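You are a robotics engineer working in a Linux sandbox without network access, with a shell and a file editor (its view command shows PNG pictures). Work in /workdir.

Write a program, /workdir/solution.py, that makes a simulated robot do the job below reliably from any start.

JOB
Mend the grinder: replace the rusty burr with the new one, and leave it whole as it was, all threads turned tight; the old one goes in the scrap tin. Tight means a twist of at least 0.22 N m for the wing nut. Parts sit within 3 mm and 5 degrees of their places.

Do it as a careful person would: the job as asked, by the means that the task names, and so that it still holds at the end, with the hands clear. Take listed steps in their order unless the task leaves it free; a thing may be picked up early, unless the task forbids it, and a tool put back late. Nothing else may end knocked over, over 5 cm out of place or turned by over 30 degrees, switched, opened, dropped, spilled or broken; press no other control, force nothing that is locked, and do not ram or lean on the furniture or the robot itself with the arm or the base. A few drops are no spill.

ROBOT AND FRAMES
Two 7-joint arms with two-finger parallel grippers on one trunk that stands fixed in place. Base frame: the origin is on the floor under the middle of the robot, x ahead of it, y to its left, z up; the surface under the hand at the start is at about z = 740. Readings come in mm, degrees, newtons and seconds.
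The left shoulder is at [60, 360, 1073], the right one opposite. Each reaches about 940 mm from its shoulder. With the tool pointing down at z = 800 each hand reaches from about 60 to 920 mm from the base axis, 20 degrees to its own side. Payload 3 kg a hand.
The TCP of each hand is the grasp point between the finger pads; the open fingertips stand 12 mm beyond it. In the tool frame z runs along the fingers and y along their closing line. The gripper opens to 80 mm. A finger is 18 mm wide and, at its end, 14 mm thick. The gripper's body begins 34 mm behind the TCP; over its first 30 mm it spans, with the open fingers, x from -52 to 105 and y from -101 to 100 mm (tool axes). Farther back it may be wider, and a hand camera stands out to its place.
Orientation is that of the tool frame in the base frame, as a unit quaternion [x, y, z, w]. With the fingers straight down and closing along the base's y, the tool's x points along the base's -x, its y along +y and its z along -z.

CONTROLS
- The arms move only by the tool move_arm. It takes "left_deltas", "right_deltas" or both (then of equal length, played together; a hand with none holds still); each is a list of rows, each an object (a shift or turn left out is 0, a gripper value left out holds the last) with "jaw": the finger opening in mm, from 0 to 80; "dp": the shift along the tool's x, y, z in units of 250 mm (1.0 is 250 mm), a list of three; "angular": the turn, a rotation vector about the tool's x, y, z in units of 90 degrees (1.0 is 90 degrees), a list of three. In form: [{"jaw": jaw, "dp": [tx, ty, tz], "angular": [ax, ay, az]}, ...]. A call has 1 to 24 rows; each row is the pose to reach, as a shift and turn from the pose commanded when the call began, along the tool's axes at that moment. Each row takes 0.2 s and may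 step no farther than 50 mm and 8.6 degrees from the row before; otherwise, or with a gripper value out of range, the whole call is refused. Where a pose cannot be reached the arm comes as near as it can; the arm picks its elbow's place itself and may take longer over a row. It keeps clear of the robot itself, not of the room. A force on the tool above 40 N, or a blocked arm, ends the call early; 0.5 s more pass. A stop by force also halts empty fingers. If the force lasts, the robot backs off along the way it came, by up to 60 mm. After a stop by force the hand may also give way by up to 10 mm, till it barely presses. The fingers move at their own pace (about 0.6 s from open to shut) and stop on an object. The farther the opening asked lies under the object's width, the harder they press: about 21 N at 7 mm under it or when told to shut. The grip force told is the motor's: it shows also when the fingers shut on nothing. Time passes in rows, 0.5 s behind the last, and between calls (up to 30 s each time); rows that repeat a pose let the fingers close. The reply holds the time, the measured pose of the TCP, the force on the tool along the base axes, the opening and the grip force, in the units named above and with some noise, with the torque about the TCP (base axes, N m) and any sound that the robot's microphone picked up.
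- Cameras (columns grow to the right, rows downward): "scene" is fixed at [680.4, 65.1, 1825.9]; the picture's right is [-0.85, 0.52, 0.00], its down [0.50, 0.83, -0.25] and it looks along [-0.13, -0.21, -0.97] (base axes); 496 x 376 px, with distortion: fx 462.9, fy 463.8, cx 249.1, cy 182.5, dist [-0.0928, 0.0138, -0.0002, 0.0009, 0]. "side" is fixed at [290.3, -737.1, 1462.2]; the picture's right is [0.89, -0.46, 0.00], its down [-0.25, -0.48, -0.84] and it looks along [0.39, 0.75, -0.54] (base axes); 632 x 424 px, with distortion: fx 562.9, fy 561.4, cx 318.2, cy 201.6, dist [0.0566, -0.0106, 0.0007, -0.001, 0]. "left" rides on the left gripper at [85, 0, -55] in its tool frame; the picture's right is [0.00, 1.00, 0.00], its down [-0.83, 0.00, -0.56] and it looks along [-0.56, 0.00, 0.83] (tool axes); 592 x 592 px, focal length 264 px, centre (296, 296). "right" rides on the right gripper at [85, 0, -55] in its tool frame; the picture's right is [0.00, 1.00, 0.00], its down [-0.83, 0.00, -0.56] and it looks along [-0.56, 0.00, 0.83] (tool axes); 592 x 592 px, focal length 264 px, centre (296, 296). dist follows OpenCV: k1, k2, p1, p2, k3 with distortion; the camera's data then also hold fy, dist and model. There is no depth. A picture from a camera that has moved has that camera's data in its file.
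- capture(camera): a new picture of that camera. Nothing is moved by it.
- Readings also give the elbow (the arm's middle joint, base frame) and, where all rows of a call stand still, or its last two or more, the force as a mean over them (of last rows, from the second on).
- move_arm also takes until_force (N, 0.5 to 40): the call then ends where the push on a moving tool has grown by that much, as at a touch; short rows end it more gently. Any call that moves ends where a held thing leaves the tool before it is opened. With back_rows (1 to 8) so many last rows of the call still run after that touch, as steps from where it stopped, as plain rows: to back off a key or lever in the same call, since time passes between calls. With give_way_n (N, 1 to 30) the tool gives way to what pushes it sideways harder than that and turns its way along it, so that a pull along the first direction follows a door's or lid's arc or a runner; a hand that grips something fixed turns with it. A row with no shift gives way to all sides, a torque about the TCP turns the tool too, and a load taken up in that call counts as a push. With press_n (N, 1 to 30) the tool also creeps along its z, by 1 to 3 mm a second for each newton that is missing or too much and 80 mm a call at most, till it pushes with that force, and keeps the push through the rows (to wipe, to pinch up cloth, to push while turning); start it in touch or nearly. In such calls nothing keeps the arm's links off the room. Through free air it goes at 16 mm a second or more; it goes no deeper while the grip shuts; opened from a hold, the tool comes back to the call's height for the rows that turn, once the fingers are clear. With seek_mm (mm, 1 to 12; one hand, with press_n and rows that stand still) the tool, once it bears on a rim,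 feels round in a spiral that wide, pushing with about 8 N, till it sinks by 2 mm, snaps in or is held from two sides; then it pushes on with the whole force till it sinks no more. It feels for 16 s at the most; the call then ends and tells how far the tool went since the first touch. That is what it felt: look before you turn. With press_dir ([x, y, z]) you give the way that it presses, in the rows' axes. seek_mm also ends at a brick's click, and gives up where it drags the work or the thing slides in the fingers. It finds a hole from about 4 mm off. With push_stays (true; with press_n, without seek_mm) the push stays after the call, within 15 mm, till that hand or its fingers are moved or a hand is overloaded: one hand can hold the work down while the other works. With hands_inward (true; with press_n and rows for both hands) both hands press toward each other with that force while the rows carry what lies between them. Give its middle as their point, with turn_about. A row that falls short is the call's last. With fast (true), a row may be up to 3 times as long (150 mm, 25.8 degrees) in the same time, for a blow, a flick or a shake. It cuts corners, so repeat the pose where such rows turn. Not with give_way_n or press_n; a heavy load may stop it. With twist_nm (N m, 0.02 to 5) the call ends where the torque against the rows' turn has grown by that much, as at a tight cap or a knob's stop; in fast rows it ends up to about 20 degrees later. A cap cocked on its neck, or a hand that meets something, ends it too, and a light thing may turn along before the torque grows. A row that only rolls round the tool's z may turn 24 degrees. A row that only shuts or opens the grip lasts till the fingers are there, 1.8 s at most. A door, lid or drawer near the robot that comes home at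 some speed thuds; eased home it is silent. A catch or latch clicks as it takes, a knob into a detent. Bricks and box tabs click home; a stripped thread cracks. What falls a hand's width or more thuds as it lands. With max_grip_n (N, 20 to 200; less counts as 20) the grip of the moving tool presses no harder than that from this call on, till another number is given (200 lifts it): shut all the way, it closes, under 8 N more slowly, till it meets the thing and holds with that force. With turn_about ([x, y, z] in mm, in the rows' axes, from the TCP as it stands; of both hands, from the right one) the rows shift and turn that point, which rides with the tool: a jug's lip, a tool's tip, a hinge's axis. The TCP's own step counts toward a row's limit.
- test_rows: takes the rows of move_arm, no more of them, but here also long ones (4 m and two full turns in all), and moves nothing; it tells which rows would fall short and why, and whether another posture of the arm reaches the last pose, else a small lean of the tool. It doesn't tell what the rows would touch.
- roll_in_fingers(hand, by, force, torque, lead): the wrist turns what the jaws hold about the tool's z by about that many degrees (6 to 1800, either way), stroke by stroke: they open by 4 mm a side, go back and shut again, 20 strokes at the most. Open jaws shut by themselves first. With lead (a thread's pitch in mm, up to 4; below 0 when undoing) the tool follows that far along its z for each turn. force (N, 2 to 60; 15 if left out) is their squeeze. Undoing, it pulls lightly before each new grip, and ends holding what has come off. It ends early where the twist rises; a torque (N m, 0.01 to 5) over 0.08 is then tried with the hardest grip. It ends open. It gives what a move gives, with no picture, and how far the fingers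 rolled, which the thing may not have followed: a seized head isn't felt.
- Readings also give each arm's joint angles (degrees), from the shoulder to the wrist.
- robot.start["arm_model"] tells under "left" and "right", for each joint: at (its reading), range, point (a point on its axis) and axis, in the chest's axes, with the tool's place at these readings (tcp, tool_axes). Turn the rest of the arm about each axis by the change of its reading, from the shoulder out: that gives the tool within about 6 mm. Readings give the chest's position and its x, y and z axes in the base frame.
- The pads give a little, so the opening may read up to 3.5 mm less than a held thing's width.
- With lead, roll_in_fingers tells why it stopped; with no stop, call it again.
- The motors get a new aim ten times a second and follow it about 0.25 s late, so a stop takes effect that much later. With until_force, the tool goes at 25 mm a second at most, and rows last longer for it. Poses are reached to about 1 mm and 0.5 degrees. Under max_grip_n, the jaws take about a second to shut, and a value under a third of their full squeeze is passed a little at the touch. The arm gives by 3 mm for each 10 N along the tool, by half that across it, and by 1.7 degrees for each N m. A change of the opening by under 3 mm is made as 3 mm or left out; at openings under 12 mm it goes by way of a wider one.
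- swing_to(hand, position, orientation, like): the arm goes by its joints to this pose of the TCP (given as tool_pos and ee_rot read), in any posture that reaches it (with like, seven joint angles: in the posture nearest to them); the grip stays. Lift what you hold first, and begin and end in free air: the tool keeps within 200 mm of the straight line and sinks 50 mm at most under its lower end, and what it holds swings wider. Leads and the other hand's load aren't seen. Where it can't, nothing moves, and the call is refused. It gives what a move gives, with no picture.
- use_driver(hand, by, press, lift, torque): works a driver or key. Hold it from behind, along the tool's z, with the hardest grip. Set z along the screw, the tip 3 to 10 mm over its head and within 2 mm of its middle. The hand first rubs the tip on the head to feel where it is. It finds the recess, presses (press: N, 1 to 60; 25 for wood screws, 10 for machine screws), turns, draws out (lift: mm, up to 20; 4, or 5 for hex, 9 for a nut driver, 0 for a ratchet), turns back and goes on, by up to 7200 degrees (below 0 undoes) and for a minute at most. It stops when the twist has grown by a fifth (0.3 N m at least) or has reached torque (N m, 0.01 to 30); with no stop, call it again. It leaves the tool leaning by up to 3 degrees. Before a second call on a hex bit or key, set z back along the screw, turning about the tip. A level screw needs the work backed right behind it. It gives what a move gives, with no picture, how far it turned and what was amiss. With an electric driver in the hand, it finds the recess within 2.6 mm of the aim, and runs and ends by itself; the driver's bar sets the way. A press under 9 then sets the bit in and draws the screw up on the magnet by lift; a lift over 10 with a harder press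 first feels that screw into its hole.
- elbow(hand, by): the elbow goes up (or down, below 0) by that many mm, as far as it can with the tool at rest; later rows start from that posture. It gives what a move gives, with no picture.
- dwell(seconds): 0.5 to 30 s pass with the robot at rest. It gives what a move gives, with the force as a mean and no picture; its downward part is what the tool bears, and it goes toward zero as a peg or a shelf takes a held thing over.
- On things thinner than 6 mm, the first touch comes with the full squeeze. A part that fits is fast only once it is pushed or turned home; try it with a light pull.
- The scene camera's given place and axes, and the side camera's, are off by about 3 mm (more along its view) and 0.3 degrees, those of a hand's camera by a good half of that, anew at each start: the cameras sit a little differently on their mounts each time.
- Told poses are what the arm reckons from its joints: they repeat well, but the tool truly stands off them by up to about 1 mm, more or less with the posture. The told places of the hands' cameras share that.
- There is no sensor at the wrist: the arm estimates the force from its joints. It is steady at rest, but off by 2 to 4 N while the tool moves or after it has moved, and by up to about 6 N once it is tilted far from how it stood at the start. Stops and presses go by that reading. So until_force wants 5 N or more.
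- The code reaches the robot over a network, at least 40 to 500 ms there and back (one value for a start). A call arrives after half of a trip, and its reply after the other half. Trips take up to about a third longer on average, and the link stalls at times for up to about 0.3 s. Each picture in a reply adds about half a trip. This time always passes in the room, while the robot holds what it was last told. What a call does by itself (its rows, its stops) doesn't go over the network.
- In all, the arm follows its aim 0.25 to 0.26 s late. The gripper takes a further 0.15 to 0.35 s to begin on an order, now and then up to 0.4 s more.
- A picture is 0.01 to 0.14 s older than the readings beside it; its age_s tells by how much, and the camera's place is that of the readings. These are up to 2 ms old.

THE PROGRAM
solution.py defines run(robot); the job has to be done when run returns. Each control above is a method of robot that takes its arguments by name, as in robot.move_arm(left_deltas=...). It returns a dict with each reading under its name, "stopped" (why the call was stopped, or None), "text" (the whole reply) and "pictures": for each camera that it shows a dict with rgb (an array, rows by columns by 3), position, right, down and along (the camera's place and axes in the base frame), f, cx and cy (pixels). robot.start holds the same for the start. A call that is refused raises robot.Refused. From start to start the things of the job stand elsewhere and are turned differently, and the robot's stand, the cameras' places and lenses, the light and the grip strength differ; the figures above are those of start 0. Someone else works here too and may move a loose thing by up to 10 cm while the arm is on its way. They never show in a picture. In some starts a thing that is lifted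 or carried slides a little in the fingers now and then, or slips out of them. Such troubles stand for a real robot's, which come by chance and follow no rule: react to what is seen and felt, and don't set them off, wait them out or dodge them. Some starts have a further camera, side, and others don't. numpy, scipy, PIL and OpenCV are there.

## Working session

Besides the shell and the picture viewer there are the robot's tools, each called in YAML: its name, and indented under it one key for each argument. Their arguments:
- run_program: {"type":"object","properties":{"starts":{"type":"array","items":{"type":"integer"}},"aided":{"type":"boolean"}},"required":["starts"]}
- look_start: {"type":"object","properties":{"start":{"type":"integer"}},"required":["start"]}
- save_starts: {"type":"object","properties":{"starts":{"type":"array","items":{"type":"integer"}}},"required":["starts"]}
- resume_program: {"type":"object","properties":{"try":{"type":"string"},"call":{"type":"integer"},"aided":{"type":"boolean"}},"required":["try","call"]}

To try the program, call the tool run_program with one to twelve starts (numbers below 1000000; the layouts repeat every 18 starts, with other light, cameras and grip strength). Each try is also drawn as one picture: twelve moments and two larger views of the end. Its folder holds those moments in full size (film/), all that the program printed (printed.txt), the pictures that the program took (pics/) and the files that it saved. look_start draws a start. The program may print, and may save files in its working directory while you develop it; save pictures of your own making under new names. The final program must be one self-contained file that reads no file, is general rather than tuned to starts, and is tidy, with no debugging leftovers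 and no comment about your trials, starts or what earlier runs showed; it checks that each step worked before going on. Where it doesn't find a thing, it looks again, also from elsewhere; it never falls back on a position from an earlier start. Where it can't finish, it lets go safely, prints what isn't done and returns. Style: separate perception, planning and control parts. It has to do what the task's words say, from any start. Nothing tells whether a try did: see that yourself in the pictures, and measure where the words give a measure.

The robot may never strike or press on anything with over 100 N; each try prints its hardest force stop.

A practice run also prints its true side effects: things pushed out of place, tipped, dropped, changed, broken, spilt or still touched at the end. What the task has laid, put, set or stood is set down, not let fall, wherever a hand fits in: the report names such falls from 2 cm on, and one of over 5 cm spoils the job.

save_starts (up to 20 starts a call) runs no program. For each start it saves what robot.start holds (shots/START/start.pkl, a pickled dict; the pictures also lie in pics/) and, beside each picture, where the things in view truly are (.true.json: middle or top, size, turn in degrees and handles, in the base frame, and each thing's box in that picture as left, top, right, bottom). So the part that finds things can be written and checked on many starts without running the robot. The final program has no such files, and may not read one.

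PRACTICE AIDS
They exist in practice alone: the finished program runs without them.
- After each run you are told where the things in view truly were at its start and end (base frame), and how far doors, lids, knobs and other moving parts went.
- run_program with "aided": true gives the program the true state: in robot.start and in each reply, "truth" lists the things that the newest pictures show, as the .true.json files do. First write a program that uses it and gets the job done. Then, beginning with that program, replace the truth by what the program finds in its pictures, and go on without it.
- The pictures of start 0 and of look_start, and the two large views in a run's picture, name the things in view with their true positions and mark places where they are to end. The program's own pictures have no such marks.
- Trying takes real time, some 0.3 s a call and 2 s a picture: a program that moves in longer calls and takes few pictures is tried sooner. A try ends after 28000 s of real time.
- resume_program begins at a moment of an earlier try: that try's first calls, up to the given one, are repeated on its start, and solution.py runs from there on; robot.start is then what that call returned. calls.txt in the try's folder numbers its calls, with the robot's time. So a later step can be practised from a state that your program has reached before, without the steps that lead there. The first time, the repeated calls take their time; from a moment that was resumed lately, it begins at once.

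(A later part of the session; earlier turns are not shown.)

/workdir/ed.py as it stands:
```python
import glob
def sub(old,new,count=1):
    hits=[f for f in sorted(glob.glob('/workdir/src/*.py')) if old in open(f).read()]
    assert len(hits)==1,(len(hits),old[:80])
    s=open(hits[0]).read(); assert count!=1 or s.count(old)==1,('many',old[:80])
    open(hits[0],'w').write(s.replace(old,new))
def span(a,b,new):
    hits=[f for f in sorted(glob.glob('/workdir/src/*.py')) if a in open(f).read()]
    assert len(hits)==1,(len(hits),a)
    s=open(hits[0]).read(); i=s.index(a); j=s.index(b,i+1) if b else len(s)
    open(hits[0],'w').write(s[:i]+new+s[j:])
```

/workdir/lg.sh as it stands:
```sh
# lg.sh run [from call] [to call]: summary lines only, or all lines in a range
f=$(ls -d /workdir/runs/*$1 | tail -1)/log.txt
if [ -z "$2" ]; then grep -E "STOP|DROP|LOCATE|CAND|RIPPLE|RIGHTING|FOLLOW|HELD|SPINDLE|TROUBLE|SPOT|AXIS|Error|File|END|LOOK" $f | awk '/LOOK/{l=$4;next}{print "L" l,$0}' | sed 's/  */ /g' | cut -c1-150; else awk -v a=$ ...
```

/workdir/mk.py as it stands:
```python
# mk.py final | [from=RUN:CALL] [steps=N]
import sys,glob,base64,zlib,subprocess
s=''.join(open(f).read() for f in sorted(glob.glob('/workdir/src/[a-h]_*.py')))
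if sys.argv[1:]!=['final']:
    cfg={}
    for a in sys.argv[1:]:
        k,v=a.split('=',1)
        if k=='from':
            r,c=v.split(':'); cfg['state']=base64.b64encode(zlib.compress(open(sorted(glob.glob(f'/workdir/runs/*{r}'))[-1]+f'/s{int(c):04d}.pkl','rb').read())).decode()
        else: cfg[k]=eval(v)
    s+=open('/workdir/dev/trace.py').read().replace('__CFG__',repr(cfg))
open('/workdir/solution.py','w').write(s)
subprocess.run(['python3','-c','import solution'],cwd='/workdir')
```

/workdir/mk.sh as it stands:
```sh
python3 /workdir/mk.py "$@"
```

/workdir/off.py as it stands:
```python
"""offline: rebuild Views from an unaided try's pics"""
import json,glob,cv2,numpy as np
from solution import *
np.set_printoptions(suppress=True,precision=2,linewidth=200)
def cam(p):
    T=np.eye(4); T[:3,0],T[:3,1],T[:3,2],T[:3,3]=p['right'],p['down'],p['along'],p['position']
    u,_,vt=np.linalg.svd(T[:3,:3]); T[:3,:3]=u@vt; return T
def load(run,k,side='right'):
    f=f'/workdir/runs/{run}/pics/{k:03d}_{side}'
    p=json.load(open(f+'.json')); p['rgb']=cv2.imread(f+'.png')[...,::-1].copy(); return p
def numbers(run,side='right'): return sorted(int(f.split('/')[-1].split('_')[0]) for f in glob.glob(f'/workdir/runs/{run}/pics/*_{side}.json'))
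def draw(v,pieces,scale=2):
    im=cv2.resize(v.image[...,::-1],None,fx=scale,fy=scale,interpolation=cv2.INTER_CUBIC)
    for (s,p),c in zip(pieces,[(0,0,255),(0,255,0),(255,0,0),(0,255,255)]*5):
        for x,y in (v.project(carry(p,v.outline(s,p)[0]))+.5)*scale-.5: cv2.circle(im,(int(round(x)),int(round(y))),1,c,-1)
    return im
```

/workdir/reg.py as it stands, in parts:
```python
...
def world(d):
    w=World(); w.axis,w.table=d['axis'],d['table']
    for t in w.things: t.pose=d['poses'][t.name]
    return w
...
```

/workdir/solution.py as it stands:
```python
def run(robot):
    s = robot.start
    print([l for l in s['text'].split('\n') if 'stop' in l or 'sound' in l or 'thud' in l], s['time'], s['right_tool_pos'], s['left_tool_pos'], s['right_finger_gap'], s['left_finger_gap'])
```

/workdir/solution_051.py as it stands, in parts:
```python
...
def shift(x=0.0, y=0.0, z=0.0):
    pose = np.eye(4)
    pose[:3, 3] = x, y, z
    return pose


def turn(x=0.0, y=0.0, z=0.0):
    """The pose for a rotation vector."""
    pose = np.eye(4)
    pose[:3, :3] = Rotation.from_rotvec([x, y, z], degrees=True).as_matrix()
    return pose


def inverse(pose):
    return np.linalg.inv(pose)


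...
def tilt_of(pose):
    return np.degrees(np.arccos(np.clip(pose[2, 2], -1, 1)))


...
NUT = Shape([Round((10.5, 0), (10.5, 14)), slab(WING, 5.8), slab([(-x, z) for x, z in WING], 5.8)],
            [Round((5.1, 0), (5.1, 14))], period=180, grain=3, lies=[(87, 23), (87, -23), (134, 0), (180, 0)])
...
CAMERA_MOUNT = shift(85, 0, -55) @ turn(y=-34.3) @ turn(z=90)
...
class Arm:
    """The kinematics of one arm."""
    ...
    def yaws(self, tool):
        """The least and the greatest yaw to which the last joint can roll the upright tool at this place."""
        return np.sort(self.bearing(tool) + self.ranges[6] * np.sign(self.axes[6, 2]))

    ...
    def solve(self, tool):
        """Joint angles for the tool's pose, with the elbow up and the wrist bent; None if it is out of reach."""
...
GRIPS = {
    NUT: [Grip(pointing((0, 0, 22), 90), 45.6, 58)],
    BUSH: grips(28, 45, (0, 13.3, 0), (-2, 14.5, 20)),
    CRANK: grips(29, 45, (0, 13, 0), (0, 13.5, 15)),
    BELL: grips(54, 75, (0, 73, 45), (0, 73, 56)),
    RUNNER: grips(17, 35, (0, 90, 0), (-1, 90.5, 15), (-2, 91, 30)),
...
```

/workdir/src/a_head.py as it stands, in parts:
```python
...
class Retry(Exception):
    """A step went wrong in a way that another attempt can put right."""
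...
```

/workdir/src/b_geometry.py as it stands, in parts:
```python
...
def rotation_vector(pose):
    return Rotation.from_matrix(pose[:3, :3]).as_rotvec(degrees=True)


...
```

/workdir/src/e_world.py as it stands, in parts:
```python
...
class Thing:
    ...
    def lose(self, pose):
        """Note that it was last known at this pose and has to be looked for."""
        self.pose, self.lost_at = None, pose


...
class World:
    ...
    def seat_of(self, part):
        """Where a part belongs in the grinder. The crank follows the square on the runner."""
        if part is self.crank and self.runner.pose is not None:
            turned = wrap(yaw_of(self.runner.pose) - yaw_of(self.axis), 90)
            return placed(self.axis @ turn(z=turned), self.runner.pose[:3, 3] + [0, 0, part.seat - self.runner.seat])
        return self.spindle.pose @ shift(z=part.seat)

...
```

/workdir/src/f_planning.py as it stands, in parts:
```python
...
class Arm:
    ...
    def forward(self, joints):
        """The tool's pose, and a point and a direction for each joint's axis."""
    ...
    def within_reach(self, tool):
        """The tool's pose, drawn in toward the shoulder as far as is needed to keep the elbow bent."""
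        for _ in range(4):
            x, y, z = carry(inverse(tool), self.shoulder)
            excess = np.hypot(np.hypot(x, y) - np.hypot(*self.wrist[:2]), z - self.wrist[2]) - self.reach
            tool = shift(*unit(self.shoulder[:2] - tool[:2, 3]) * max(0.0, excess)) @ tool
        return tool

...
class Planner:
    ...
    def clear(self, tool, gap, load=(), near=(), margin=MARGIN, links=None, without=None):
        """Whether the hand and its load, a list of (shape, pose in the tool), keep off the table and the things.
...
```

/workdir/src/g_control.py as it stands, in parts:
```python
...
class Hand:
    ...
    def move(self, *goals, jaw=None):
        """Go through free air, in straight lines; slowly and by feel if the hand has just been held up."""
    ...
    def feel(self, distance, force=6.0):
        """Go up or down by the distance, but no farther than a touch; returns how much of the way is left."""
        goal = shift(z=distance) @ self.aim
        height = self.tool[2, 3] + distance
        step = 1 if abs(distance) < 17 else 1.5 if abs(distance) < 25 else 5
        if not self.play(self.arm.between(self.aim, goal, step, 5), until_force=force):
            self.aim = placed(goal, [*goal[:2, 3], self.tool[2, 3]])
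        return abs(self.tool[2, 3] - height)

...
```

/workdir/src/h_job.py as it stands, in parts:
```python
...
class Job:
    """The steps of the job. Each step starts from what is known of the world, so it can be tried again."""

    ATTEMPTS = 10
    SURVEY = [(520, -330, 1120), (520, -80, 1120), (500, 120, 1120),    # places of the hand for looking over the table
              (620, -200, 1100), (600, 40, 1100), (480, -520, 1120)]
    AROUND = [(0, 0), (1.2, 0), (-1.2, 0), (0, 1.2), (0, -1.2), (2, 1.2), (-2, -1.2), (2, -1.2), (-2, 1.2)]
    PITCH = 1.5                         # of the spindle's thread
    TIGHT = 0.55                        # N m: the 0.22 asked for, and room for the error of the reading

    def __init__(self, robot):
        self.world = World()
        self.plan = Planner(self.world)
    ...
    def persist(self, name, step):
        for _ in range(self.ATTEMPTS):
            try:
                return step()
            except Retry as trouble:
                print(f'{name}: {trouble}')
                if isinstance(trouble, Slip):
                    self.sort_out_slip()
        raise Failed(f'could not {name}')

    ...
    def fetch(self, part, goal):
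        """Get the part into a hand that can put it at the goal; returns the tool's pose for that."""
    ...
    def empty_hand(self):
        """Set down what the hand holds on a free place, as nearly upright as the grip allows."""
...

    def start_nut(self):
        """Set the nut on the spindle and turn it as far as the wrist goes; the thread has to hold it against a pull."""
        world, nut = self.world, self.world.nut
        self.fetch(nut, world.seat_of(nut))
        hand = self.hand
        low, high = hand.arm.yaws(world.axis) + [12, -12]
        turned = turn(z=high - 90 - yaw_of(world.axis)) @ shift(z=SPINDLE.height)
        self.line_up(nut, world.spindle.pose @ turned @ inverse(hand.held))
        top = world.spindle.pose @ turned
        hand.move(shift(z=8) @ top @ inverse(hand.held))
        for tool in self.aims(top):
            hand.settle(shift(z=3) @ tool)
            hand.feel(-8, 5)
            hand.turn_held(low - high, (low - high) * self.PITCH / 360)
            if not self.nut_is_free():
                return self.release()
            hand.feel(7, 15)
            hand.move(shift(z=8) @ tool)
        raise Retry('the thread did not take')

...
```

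```bash
cd /workdir; cp solution_051.py solution.py; cat > tl2.py <<'EOF'
from off import *
import sys
run=sys.argv[1]; a,b=int(sys.argv[2]),int(sys.argv[3])
out=[]
ks=sorted([(k,'right') for k in numbers(run)]+[(k,'left') for k in numbers(run,'left')])
caps=[int(l.split()[0]) for l in open(f'runs/{run}/calls.txt') if 'capture' in l]
ks=ks[len(ks)-len(caps):]
for (k,s),c in zip(ks,caps):
    if not a<c<b: continue
    p=load(run,k,s); T=cam(p); tool=T@inverse(CAMERA_MOUNT)
    out.append('c%d%s(%d) %s l%.0f'%(c,s[0],k,' '.join(map(str,tool[:3,3].round().astype(int))),180-tilt_of(tool)))
print('; '.join(out))
EOF
python3 tl2.py 051_start171 170 500; tail -3 runs/053_start171/calls.txt; ls runs/053_start171
```

```text
c172r(209) 712 56 871 l0; c174r(211) 747 38 871 l0; c179l(217) 622 593 1082 l0; c182l(220) 764 74 850 l10; c184l(222) 762 75 809 l10; c197l(236) 553 139 841 l62; c204l(244) 552 140 845 l62; c209r(249) 769 -141 938 l0; c222r(263) 730 -501 862 l0; c227r(269) 729 -501 865 l0; c230r(272) 770 -145 849 l56; c247r(290) 551 128 866 l56; c255r(299) 552 128 873 l56; c260l(304) 548 132 905 l0; c262l(306) 548 132 864 l0; c271l(316) 760 179 791 l0; c277l(322) 765 190 793 l0; c282r(327) 748 -1 825 l0; c284r(329) 748 -1 784 l0; c293r(339) 549 132 866 l0; c301r(347) 550 133 871 l0; c304r(350) 552 130 907 l56; c306r(352) 552 130 867 l56; c317r(364) 795 -144 953 l56; c319r(366) 745 -145 952 l56; c321r(368) 771 -144 948 l56; c331r(379) 772 -144 857 l56; c334r(382) 730 -501 900 l0; c336r(384) 730 -501 859 l0; c347r(395) 795 -140 1025 l0; c349r(397) 745 -141 1024 l0; c351r(399) 769 -142 1021 l1; c361r(410) 771 -141 942 l0; c363r(412) 549 132 880 l45; c365r(414) 549 132 840 l45; c377r(427) 795 -145 1008 l44; c379r(429) 746 -132 1008 l44; c383r(433) 770 -140 886 l44; c392r(442) 770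 -142 909 l44; c395r(445) 566 -90 821 l0; c397r(447) 567 -90 782 l0; c408r(459) 488 -99 981 l0; c410r(461) 546 -125 870 l0; c412r(463) 579 -147 871 l0; c414r(466) 596 -136 824 l0; c416r(468) 596 -134 782 l0; c429r(481) 747 -141 948 l1; c431r(483) 797 -141 947 l1; c434r(486) 772 -140 926 l1; c444r(497) 771 -140 940 l1; c448r(501) 571 -242 823 l0; c450r(503) 570 -242 783 l0; c461r(514) 796 -141 948 l0; c463r(516) 746 -141 948 l0; c465r(518) 770 -141 945 l0; c476r(530) 771 -141 949 l1; c479r(533) 670 -343 832 l0; c481r(535) 671 -343 792 l0; c495r(549) 598 -344 981 l0; c497r(551) 629 -344 870 l0; c499r(553) 650 -377 871 l0
471 1089.0 s move_arm
472 1090.6 s dwell
473 1092.2 s move_arm
calls.txt
film
film.png
printed.txt
solution.py
```

View /workdir/runs/053_start171/film.png

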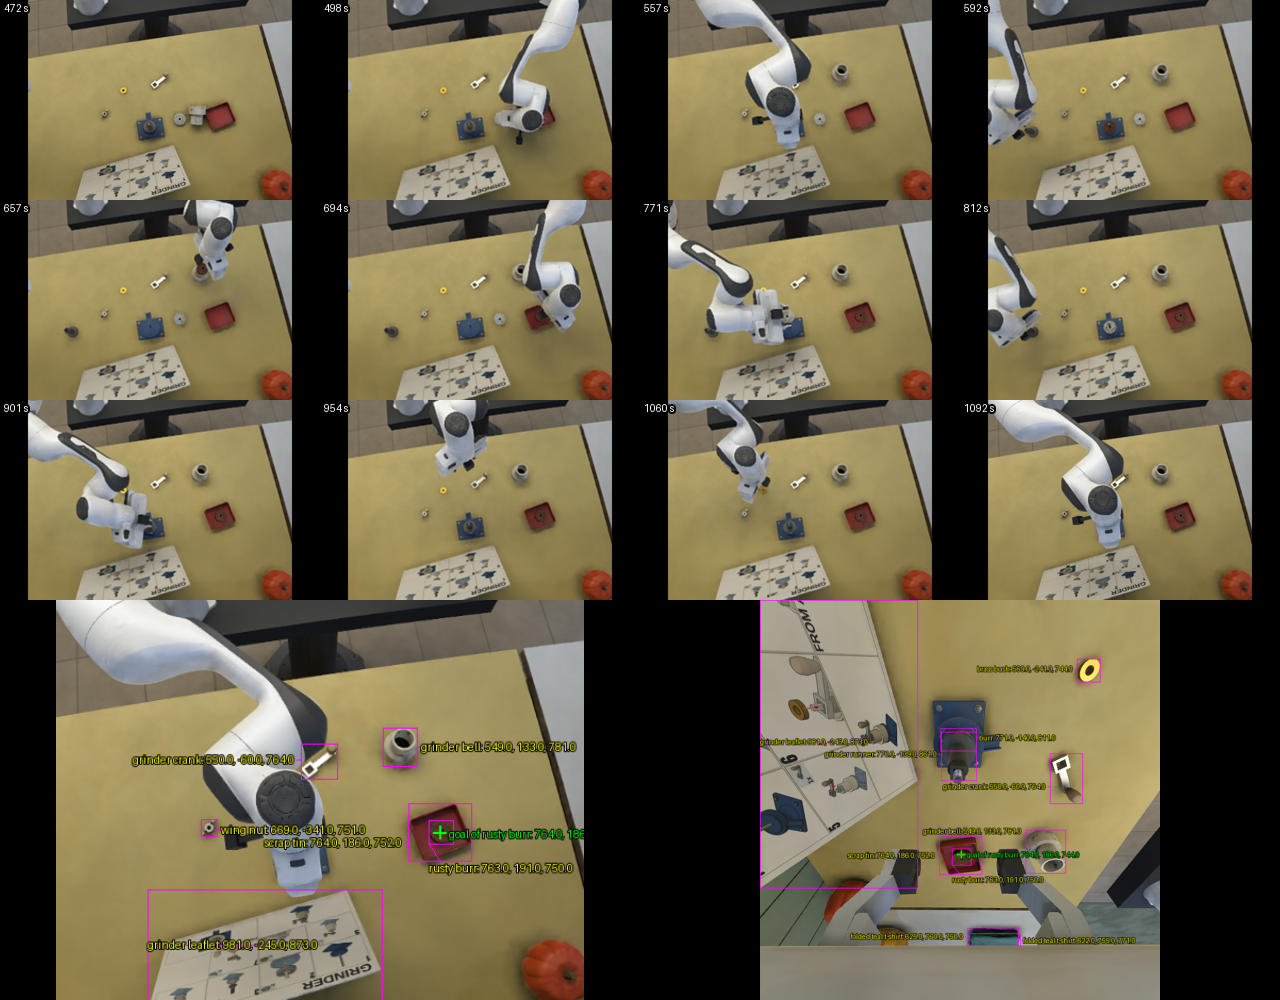

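```bash
cd /workdir; awk '/STEP fit the runner/{f=1} /STEP fit the bell/{f=0} f' runs/047_start139/log.txt | grep -E "fit r|lower_to|release" | tail -6 | sed 's/  */ /g;s/J[-0-9,]* //' | cut -c1-170; grep -h "STOP" runs/0[2-4]*_start*/log.txt | grep -v -E "torque grew|held thing left" | sed 's/  */ /g' | cut -c1-150 | head -20; cat > solution.py <<'EOF'
def run(robot):
    s = robot.start
    print([l for l in s['text'].split('\n') if 'stop' in l or 'sound' in l or 'thud' in l], s['time'], s['right_tool_pos'], s['right_ft_force'], s['right_finger_gap'])
EOF
```

```text
c289 636s fit r [ 770.9 -39.5 1015.3] y90 l1 e [ 0.1 -0.4 -0.3] gap 16.9 F [ 0.8 0.3 -1. ] Tz -0.04 
c290 638s fit r [ 771.1 -39.5 1005.3] y90 l1 e [ 0.3 -0.4 -0.3] gap 16.9 F [ 1.2 -2.4 -2.2] Tz 0.03 {'until_force': 6.0} 
c291 643s fit.lower_to r [770.6 -39.2 915. ] y90 l1 e [-0.2 -0.1 -0.4] gap 16.9 F [ 1.4 -0.5 -0.9] Tz 0.1 {'until_force': 10} 
c292 647s fit.lower_to r [770.6 -38.9 907. ] y90 l1 e [-0.2 0.2 4.4] gap 16.9 F [-1. -1.6 -0.4] Tz 0.17 {'until_force': 8} row 14 FORCE; the commanded pose now lies on th
c293 648s fit.release r [770.6 -38.9 907.1] y90 l1 e [-0.2 0.2 0.1] gap 34.9 F [-0.9 -1.5 1.6] Tz 0.18 
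c294 650s fit.release r [770.8 -38.7 942.1] y90 l1 e [0. 0.4 0.1] gap 34.9 F [-0.4 -0.5 1.6] Tz 0.13 {'until_force': 15} 
c72 192s STOP park.empty_hand.lay [568.8, -361.6, 762.5] stopped in row 10 (right hand): the force on the tool passed its limit at 40 N (the readings 
c118 287s STOP empty_hand.lay.release [566.5, -88.2, 752.6] stopped in row 1 (right hand): the force on the tool passed its limit at 40 N (the reading
c188 425s STOP lay.look_from.travel [719.7, 5.5, 857.1] stopped in row 3 (right hand): the force on the tool passed its limit at 46 N (the readings ar
c189 428s STOP lay.look_from.travel [719.8, 5.4, 859.4] stopped in row 3 (right hand): the force on the tool passed its limit at 56 N (the readings ar
c190 430s STOP lay.look_from.travel [719.8, 5.4, 859.4] stopped in row 3 (right hand): the force on the tool passed its limit at 45 N (the readings ar
c191 432s STOP lay.look_from.travel [719.7, 5.4, 861.7] stopped in row 3 (right hand): the force on the tool passed its limit at 56 N (the readings ar
c192 435s STOP lay.look_from.travel [719.7, 5.4, 861.7] stopped in row 3 (right hand): the force on the tool passed its limit at 46 N (the readings ar
c193 437s STOP lay.look_from.travel [719.6, 5.4, 862.8] stopped in row 3 (right hand): the force on the tool passed its limit at 56 N (the readings ar
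c194 440s STOP lay.look_from.travel [719.8, 5.0, 865.7] stopped in row 3 (right hand): the force on the tool passed its limit at 56 N (the readings ar
c195 442s STOP lay.look_from.travel [719.8, 5.0, 865.7] stopped in row 3 (right hand): the force on the tool passed its limit at 46 N (the readings ar
c196 445s STOP lay.look_from.travel [719.8, 5.0, 865.8] stopped in row 3 (right hand): the force on the tool passed its limit at 45 N (the readings ar
c197 446s STOP lay.look_from.travel [719.8, 5.0, 866.0] stopped in row 3 (right hand): the force on the tool passed its limit at 50 N (the readings ar
c198 448s STOP lay.look_from.travel [719.8, 5.0, 866.1] stopped in row 3 (right hand): the force on the tool passed its limit at 46 N (the readings ar
c199 449s STOP lay.look_from.travel [719.8, 5.0, 866.1] stopped in row 3 (right hand): the force on the tool passed its limit at 44 N (the readings ar
c200 450s STOP lay.look_from.travel [719.7, 4.9, 868.2] stopped in row 3 (right hand): the force on the tool passed its limit at 57 N (the readings ar
c201 452s STOP lay.look_from.travel [719.7, 4.9, 868.2] stopped in row 3 (right hand): the force on the tool passed its limit at 44 N (the readings ar
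c202 453s STOP lay.look_from.travel [719.7, 4.9, 868.3] stopped in row 3 (right hand): the force on the tool passed its limit at 46 N (the readings ar
c203 454s STOP lay.look_from.travel [719.7, 4.9, 868.7] stopped in row 3 (right hand): the force on the tool passed its limit at 55 N (the readings ar
c204 456s STOP lay.look_from.travel [719.6, 4.9, 868.7] stopped in row 3 (right hand): the force on the tool passed its limit at 44 N (the readings ar
c205 457s STOP lay.look_from.travel [719.5, 4.9, 869.0] stopped in row 3 (right hand): the force on the tool passed its limit at 48 N (the readings ar
```

resume_program:
  try: "051_start171"
  call: 357

```text
start 171: the program ran to its end; ended at 843 s after 0 calls; force stops 1, the hardest at 40 N; side effects: pm runner is still touched; picture: runs/054_start171/film.png
truly, at the start (base frame, mm): burr middle [748.0, 0.0, 746.0], turned -33.0 degrees; grinder runner middle [770.0, -140.0, 861.0], turned -90.0 degrees; grinder bell middle [770.0, -140.0, 841.0], turned -90.0 degrees; grinder crank middle [770.0, -173.0, 916.0], turned -90.0 degrees; brass bush middle [770.0, -140.0, 909.0], turned -90.0 degrees; wing nut middle [770.0, -140.0, 924.0], turned -90.0 degrees; scrap tin top [759.0, 181.0, 744.0], turned -80.0 degrees
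truly, at the end (base frame, mm): burr middle [771.0, -139.0, 811.0], turned -33.0 degrees; grinder runner middle [771.0, -140.0, 890.0], turned -90.0 degrees; grinder bell middle [549.0, 133.0, 781.0], turned 88.0 degrees; grinder crank middle [550.0, -60.0, 764.0], turned 120.0 degrees; brass bush middle [569.0, -241.0, 744.0], turned -121.0 degrees; wing nut middle [669.0, -341.0, 751.0], turned 135.0 degrees; rusty burr middle [763.0, 190.0, 750.0], turned -50.0 degrees; scrap tin top [764.0, 186.0, 744.0], turned -79.0 degrees; grinder leaflet middle [981.0, -245.0, 873.0], turned -83.0 degrees; folded teal t-shirt middle [622.0, 755.0, 771.0], turned -89.0 degrees; folded teal t-shirt middle [625.0, 760.0, 750.0], turned -91.0 degrees; scrap tin middle [764.0, 186.0, 752.0], turned -79.0 degrees
['stops so far: 1, the hardest at 40 N', "stopped in row 15 (right hand): the force on the tool changed by as much as was asked; the commanded pose now lies on the row's line, as far along as the tool got"] 843.1 [770.9, -140.5, 941.6] [0.4, -0.6, -4.6] 16.8
```

```bash
cd /workdir; cp solution_051.py solution.py; grep -E "^357 " runs/051_start171/calls.txt; ls shots | head -30 | tr '\n' ' '; python3 - <<'EOF'
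import pickle,glob,json,numpy as np
from solution import *
st=pickle.load(open(sorted(glob.glob('shots/*/start.pkl'))[0],'rb'))
arm=Arm(st,'right')
places=set()
for f in glob.glob('runs/0[34]*_start*/log.txt'):
    L=[l for l in open(f) if 'AXIS' in l]
    if L:
        x,y=[float(v) for v in L[-1].split('[')[1].split(']')[0].split()[:2]]; places.add((round(x/10)*10,round(y/10)*10))
for x,y in sorted(places):
    axis=shift(x,y,740)@turn(z=-90)
    low,high=arm.yaws(axis)+[12,-12]
    res=[]
    for lean in (0,3,-3,5,-5,7,-7,10,-10):
        held=turn(y=lean)@inverse(GRIPS[NUT][0].tool)
        ok=all(arm.solve(shift(x,y,740+182)@turn(z=a-90)@inverse(held)) is not None for a in np.linspace(low,high,13))
        res.append('%d:%s'%(lean,'ok' if ok else 'NO'))
    print(x,y,'%.0f..%.0f'%(low,high),*res)
EOF
```

```text
357 844.1 s move_arm
0 1 10 11 12 13 14 15 16 17 2 3 4 5 6 7 8 9 670 -240 -94..206 0:ok 3:ok -3:ok 5:ok -5:ok 7:ok -7:ok 10:ok -10:ok
670 -190 -89..211 0:ok 3:ok -3:ok 5:ok -5:ok 7:ok -7:ok 10:ok -10:ok
670 -140 -85..215 0:ok 3:ok -3:ok 5:ok -5:ok 7:ok -7:ok 10:ok -10:ok
720 -190 -91..209 0:ok 3:ok -3:ok 5:ok -5:ok 7:ok -7:ok 10:ok -10:ok
720 -90 -83..217 0:ok 3:ok -3:ok 5:ok -5:ok 7:ok -7:ok 10:ok -10:ok
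720 10 -76..224 0:ok 3:ok -3:ok 5:ok -5:ok 7:ok -7:ok 10:ok -10:ok
770 -140 -88..212 0:ok 3:ok -3:ok 5:ok -5:ok 7:ok -7:ok 10:ok -10:ok
770 -40 -81..219 0:ok 3:ok -3:ok 5:ok -5:ok 7:NO -7:NO 10:NO -10:NO
820 -140 -89..211 0:ok 3:NO -3:NO 5:NO -5:NO 7:NO -7:NO 10:NO -10:NO
```

```bash
cd /workdir; python3 - <<'EOF'
from ed import *
sub('''        step = 1 if abs(distance) < 17 else 1.5 if abs(distance) < 25 else 5
''','''        step = 1 if abs(distance) < 17 else 1.5 if abs(distance) < 25 else 2 if distance < 0 else 5
''')
sub('''    def start_nut(self):
''','''    def check_nut_hold(self):
        """Make sure that the nut sits enough in line with the wrist to be turned right round on the spindle."""
        hand, top = self.hand, self.world.axis @ shift(z=SPINDLE.height)
        tools = [top @ turn(z=yaw) @ inverse(hand.held) for yaw in range(0, 360, 30)]
        beyond_reach = max(np.linalg.norm((hand.arm.within_reach(tool) - tool)[:3, 3]) for tool in tools)
        if np.linalg.norm(rotation_vector(hand.held @ GRIPS[NUT][0].tool)) > 10 or beyond_reach > 12:
            self.empty_hand()
            raise Retry('the wing nut sat askew in the fingers')

    def start_nut(self):
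''')
sub('''        self.fetch(nut, world.seat_of(nut))
        hand = self.hand
''','''        self.fetch(nut, world.seat_of(nut))
        self.check_nut_hold()
        hand = self.hand
''')
sub('''        top = world.spindle.pose @ turned
        hand.move(shift(z=8) @ top''','''        self.check_nut_hold()
        top = world.spindle.pose @ turned
        hand.move(shift(z=8) @ top''')
sub('''        for _ in range(self.ATTEMPTS):
            try:
                return step()
            except Retry as trouble:
                print(f'{name}: {trouble}')
''','''        """Try a step until it works. If the same trouble keeps coming, a held part is set down, to be taken anew."""
        troubles = []
        for _ in range(self.ATTEMPTS):
            try:
                if troubles[-3:] == troubles[-1:] * 3 != []:
                    troubles.clear()
                    self.empty_hand()
                return step()
            except Retry as trouble:
                print(f'{name}: {trouble}')
                troubles.append(str(trouble))
''')
sub("    ATTEMPTS = 10\n","    ATTEMPTS = 15\n")
sub("if troubles[-3:] == troubles[-1:] * 3 != []:","if troubles and troubles[-3:].count(troubles[-1]) == 3:")
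EOF
sh mk.sh final; python3 - <<'EOF'
import pickle,glob,json,numpy as np
from solution import *
st=pickle.load(open(sorted(glob.glob('shots/*/start.pkl'))[0],'rb'))
arm=Arm(st,'right')
for x,y in ((770,-40),(820,-140)):
    res=[]
    for lean in (0,1,2,3,4,5,7,10):
        held=turn(y=lean)@inverse(GRIPS[NUT][0].tool)
        tools=[shift(x,y,922)@turn(z=a)@inverse(held) for a in range(0,360,30)]
        res.append('%d:%.0f'%(lean,max(np.linalg.norm((arm.within_reach(t)-t)[:3,3]) for t in tools)))
    print(x,y,*res)
print(arm.reach, [ (e,round(np.linalg.norm(arm.forward(np.array([0,0,0,e,0,90,0.]))[1][4]-arm.shoulder))) for e in (5,15,20,27,31,36)], st['arm_model']['right']['range'])
EOF
grep -l "AXIS \[8[12]" runs/0[34]*_start*/log.txt | tr '\n' ' '; grep -h "HELD wing nut" $(grep -l "AXIS \[8[12]" runs/0[34]*_start*/log.txt) | sed 's/  */ /g' | cut -c1-110 | tail -12
```

```text
770 -40 0:0 1:0 2:0 3:0 4:0 5:0 7:3 10:15
820 -140 0:0 1:0 2:0 3:0 4:3 5:7 7:15 10:26
718.8223976995741 [(5, 706), (15, 716), (20, 718), (27, 719), (31, 719), (36, 717)] [[-164.0, 164.0], [-99.0, 99.0], [-164.0, 164.0], [6.0, 174.0], [-164.0, 164.0], [-33.0, 179.0], [-209.0, 119.0]]
```

```bash
cd /workdir; sed -i 's/or beyond_reach > 12:/or beyond_reach > 2:/' src/h_job.py; grep -l -E "AXIS \[ ?8[12]" runs/0[34]*_start*/log.txt | tr '\n' ' '; grep STEP runs/040_start119/log.txt | tail -6; cat > x3.txt <<'EOF'
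for h in job.hands: h.aim=h.tool; h.mounts=[]; h.part=None
w.nut.lose(shift(710,-200,790)); job.run()
EOF
c=$(grep "STEP screw" runs/040_start119/log.txt | head -1 | sed 's/^c//;s/ .*//'); sh mk.sh from=040_start119:$c "exp=open('/workdir/x3.txt').read()"
```

```text
runs/033_start65/log.txt runs/040_start119/log.txt c399 934s STEP screw the wing nut tight
c503 1261s STEP check the work
c512 1286s STEP set down what is held
c512 1286s STEP let go
c512 1286s STEP withdraw
c514 1298s STEP withdraw
```

resume_program:
  try: "051_start173"
  call: 494
  aided: true

```text
start 173: the program ran to its end; ended at 1479 s after 148 calls; force stops 0; side effects: none; picture: runs/055_start173/film.png
truly, at the start (base frame, mm): burr middle [611.0, -137.0, 746.0], turned -69.0 degrees; grinder runner middle [820.0, -140.0, 861.0], turned -90.0 degrees; grinder bell middle [820.0, -140.0, 841.0], turned -90.0 degrees; grinder crank middle [820.0, -173.0, 916.0], turned -90.0 degrees; brass bush middle [820.0, -140.0, 909.0], turned -90.0 degrees; wing nut middle [820.0, -140.0, 924.0], turned -90.0 degrees; scrap tin top [756.0, -2.0, 744.0], turned -169.0 degrees
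truly, at the end (base frame, mm): burr middle [821.0, -139.0, 811.0], turned -89.0 degrees; grinder runner middle [820.0, -140.0, 861.0], turned 180.0 degrees; grinder bell middle [820.0, -140.0, 841.0], turned -82.0 degrees; grinder crank middle [820.0, -173.0, 916.0], turned -90.0 degrees; brass bush middle [821.0, -139.0, 909.0], turned 159.0 degrees; wing nut middle [820.0, -140.0, 924.0], turned -163.0 degrees; rusty burr middle [755.0, 0.0, 750.0], turned -64.0 degrees; scrap tin top [756.0, -2.0, 744.0], turned -169.0 degrees; folded teal t-shirt middle [672.0, 756.0, 771.0], turned -89.0 degrees; folded teal t-shirt middle [675.0, 760.0, 750.0], turned -91.0 degrees
screw the wing nut tight: the wing nut sat askew in the fingers
Done: the new burr is fitted, the nut is tight and the rusty burr is in the tin.
```

```bash
cd /workdir; sh lg.sh 055_start173 | grep -v -E "tighten_nut|CAND" | head -40; grep "tighten_nut r" runs/055_start173/log.txt | tail -8 | sed -E 's/.*\] y(-?[0-9]+) .*Tz (-?[0-9.]+) J.*/\1:\2/' | tr '\n' ' '
```

```text
L4 c8 1082s LOCATE wing nut 0.65 [ 727. -180.] [ 725.9 -180.4 740.8] y59.0 t0.0 err [ 0.9 -0.4 0.7] tyaw -121 ttilt 0
L4 c8 1082s RIGHTING wing nut ('right', 21, 'l25', array([ 7., -0., 14.]))
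L5 c11 1094s FOLLOW wing nut True 0.71 [ 725.4 -180.4 740.7] y59.1 t0.0 err [ 0.4 -0.4 0.6] tyaw -121 ttilt 0
L6 c13 1096s FOLLOW wing nut True 0.67 [ 725.5 -180. 740.3] y59.1 t0.0 err [ 0.5 -0. 0.2] tyaw -121 ttilt 0
L7 c23 1119s HELD wing nut [0.66, 0.65] [ 0.1 -0. 0.5] [ 0.1 -1.2 -0. ] err [ 0.4 0.7 -0.3] tyaw -90 ttilt 0
L8 c29 1130s FOLLOW wing nut True 0.68 [ 710.7 -341.5 740.5] y89.8 t0.0 err [-0.3 -0.5 0.4] tyaw -90 ttilt 0
L8 c29 1130s TROUBLE the wing nut sat askew in the fingers
L9 c32 1138s FOLLOW wing nut True 0.7 [ 711.4 -341.7 740.1] y89.7 t0.0 err [ 0.4 -0.7 0. ] tyaw -90 ttilt 0
L10 c34 1140s FOLLOW wing nut True 0.67 [ 711.5 -341.6 740.1] y89.9 t0.0 err [ 0.5 -0.6 -0. ] tyaw -90 ttilt 0
L12 c47 1173s SPINDLE 0.73 [-0.08, 0.28, 0.42]
L12 c47 1173s HELD wing nut [0.68, 0.68] [-0.8 0. -0.2] [ 0.1 -0.8 -0. ] err [-0.8 -0.8 -0.3] tyaw 121 ttilt 0
L13 c49 1176s HELD wing nut [0.68, 0.67] [-0.9 0. -0.1] [ 0.1 -1.1 0. ] err [-0.5 -0.9 0. ] tyaw 122 ttilt 1
L14 c58 1195s FOLLOW wing nut True 0.75 [ 820.4 -140.4 920.8] y-178.5 t0.0 err [ 0.4 -0.4 0.7] tyaw -179 ttilt 0
L17 c64 1207s FOLLOW crank True 0.7 [ 820.4 -139.2 894.5] y-90.2 t4.5 err [0.1 0.2 1.3] tyaw -90 ttilt 5
L20 c138 1442s ONSPINDLE wing nut True [ 820.2 -139.8 913.8] y-163.1 t0.3 err [0.2 0.1 0.7] tyaw -163 ttilt 0
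L20 c138 1442s FOLLOW crank True 0.68 [ 820.4 -139.7 893.3] y-90.6 t0.0 err [0.1 0.5 1.8] tyaw -90 ttilt 1
L23 c147 1469s FOLLOW bell True 0.76 [ 820.9 -140.4 801.5] y70.9 t0.0 err [ 0.9 -0.4 1.5] tyaw -82 ttilt 0
L23 c147 1469s FOLLOW crank True 0.67 [ 820.5 -139.7 893.4] y-90.7 t0.0 err [0.1 0.5 1.9] tyaw -90 ttilt 1
L23 c147 1469s FOLLOW bush True 0.42 [ 820.9 -139.3 906.3] y0.3 t0.0 err [-0. -0.3 1.3] tyaw 159 ttilt 0
L23 c147 1469s FOLLOW wing nut True 0.71 [ 820.2 -139.7 913.8] y-162.9 t0.0 err [0.2 0.3 0.7] tyaw -163 ttilt 0
7:0.15 -24:0.34 -26:0.68 -29:0.59 -32:0.82 -34:0.84 -16:0.03 -16:-0.12 
```

```bash
cd /workdir; cp -r src src_bak7; for d in runs/0[3-5]*_start*; do n=$(grep -c slipped $d/printed.txt 2>/dev/null); [ "${n:-0}" -ge 2 ] && echo "${d##*start}:$n"; done | sort -t: -k2 -n -r | tr '\n' ' '; sh mk.sh
```

```text
136:10 127:7 120:7 78:4 70:4 173:4 171:4 98:3 97:3 95:3 82:3 73:3 71:3 64:3 133:3 107:3 98:2 85:2 63:2 57:2 146:2 145:2 144:2 141:2 135:2 129:2 124:2 123:2 118:2 117:2 105:2 
```

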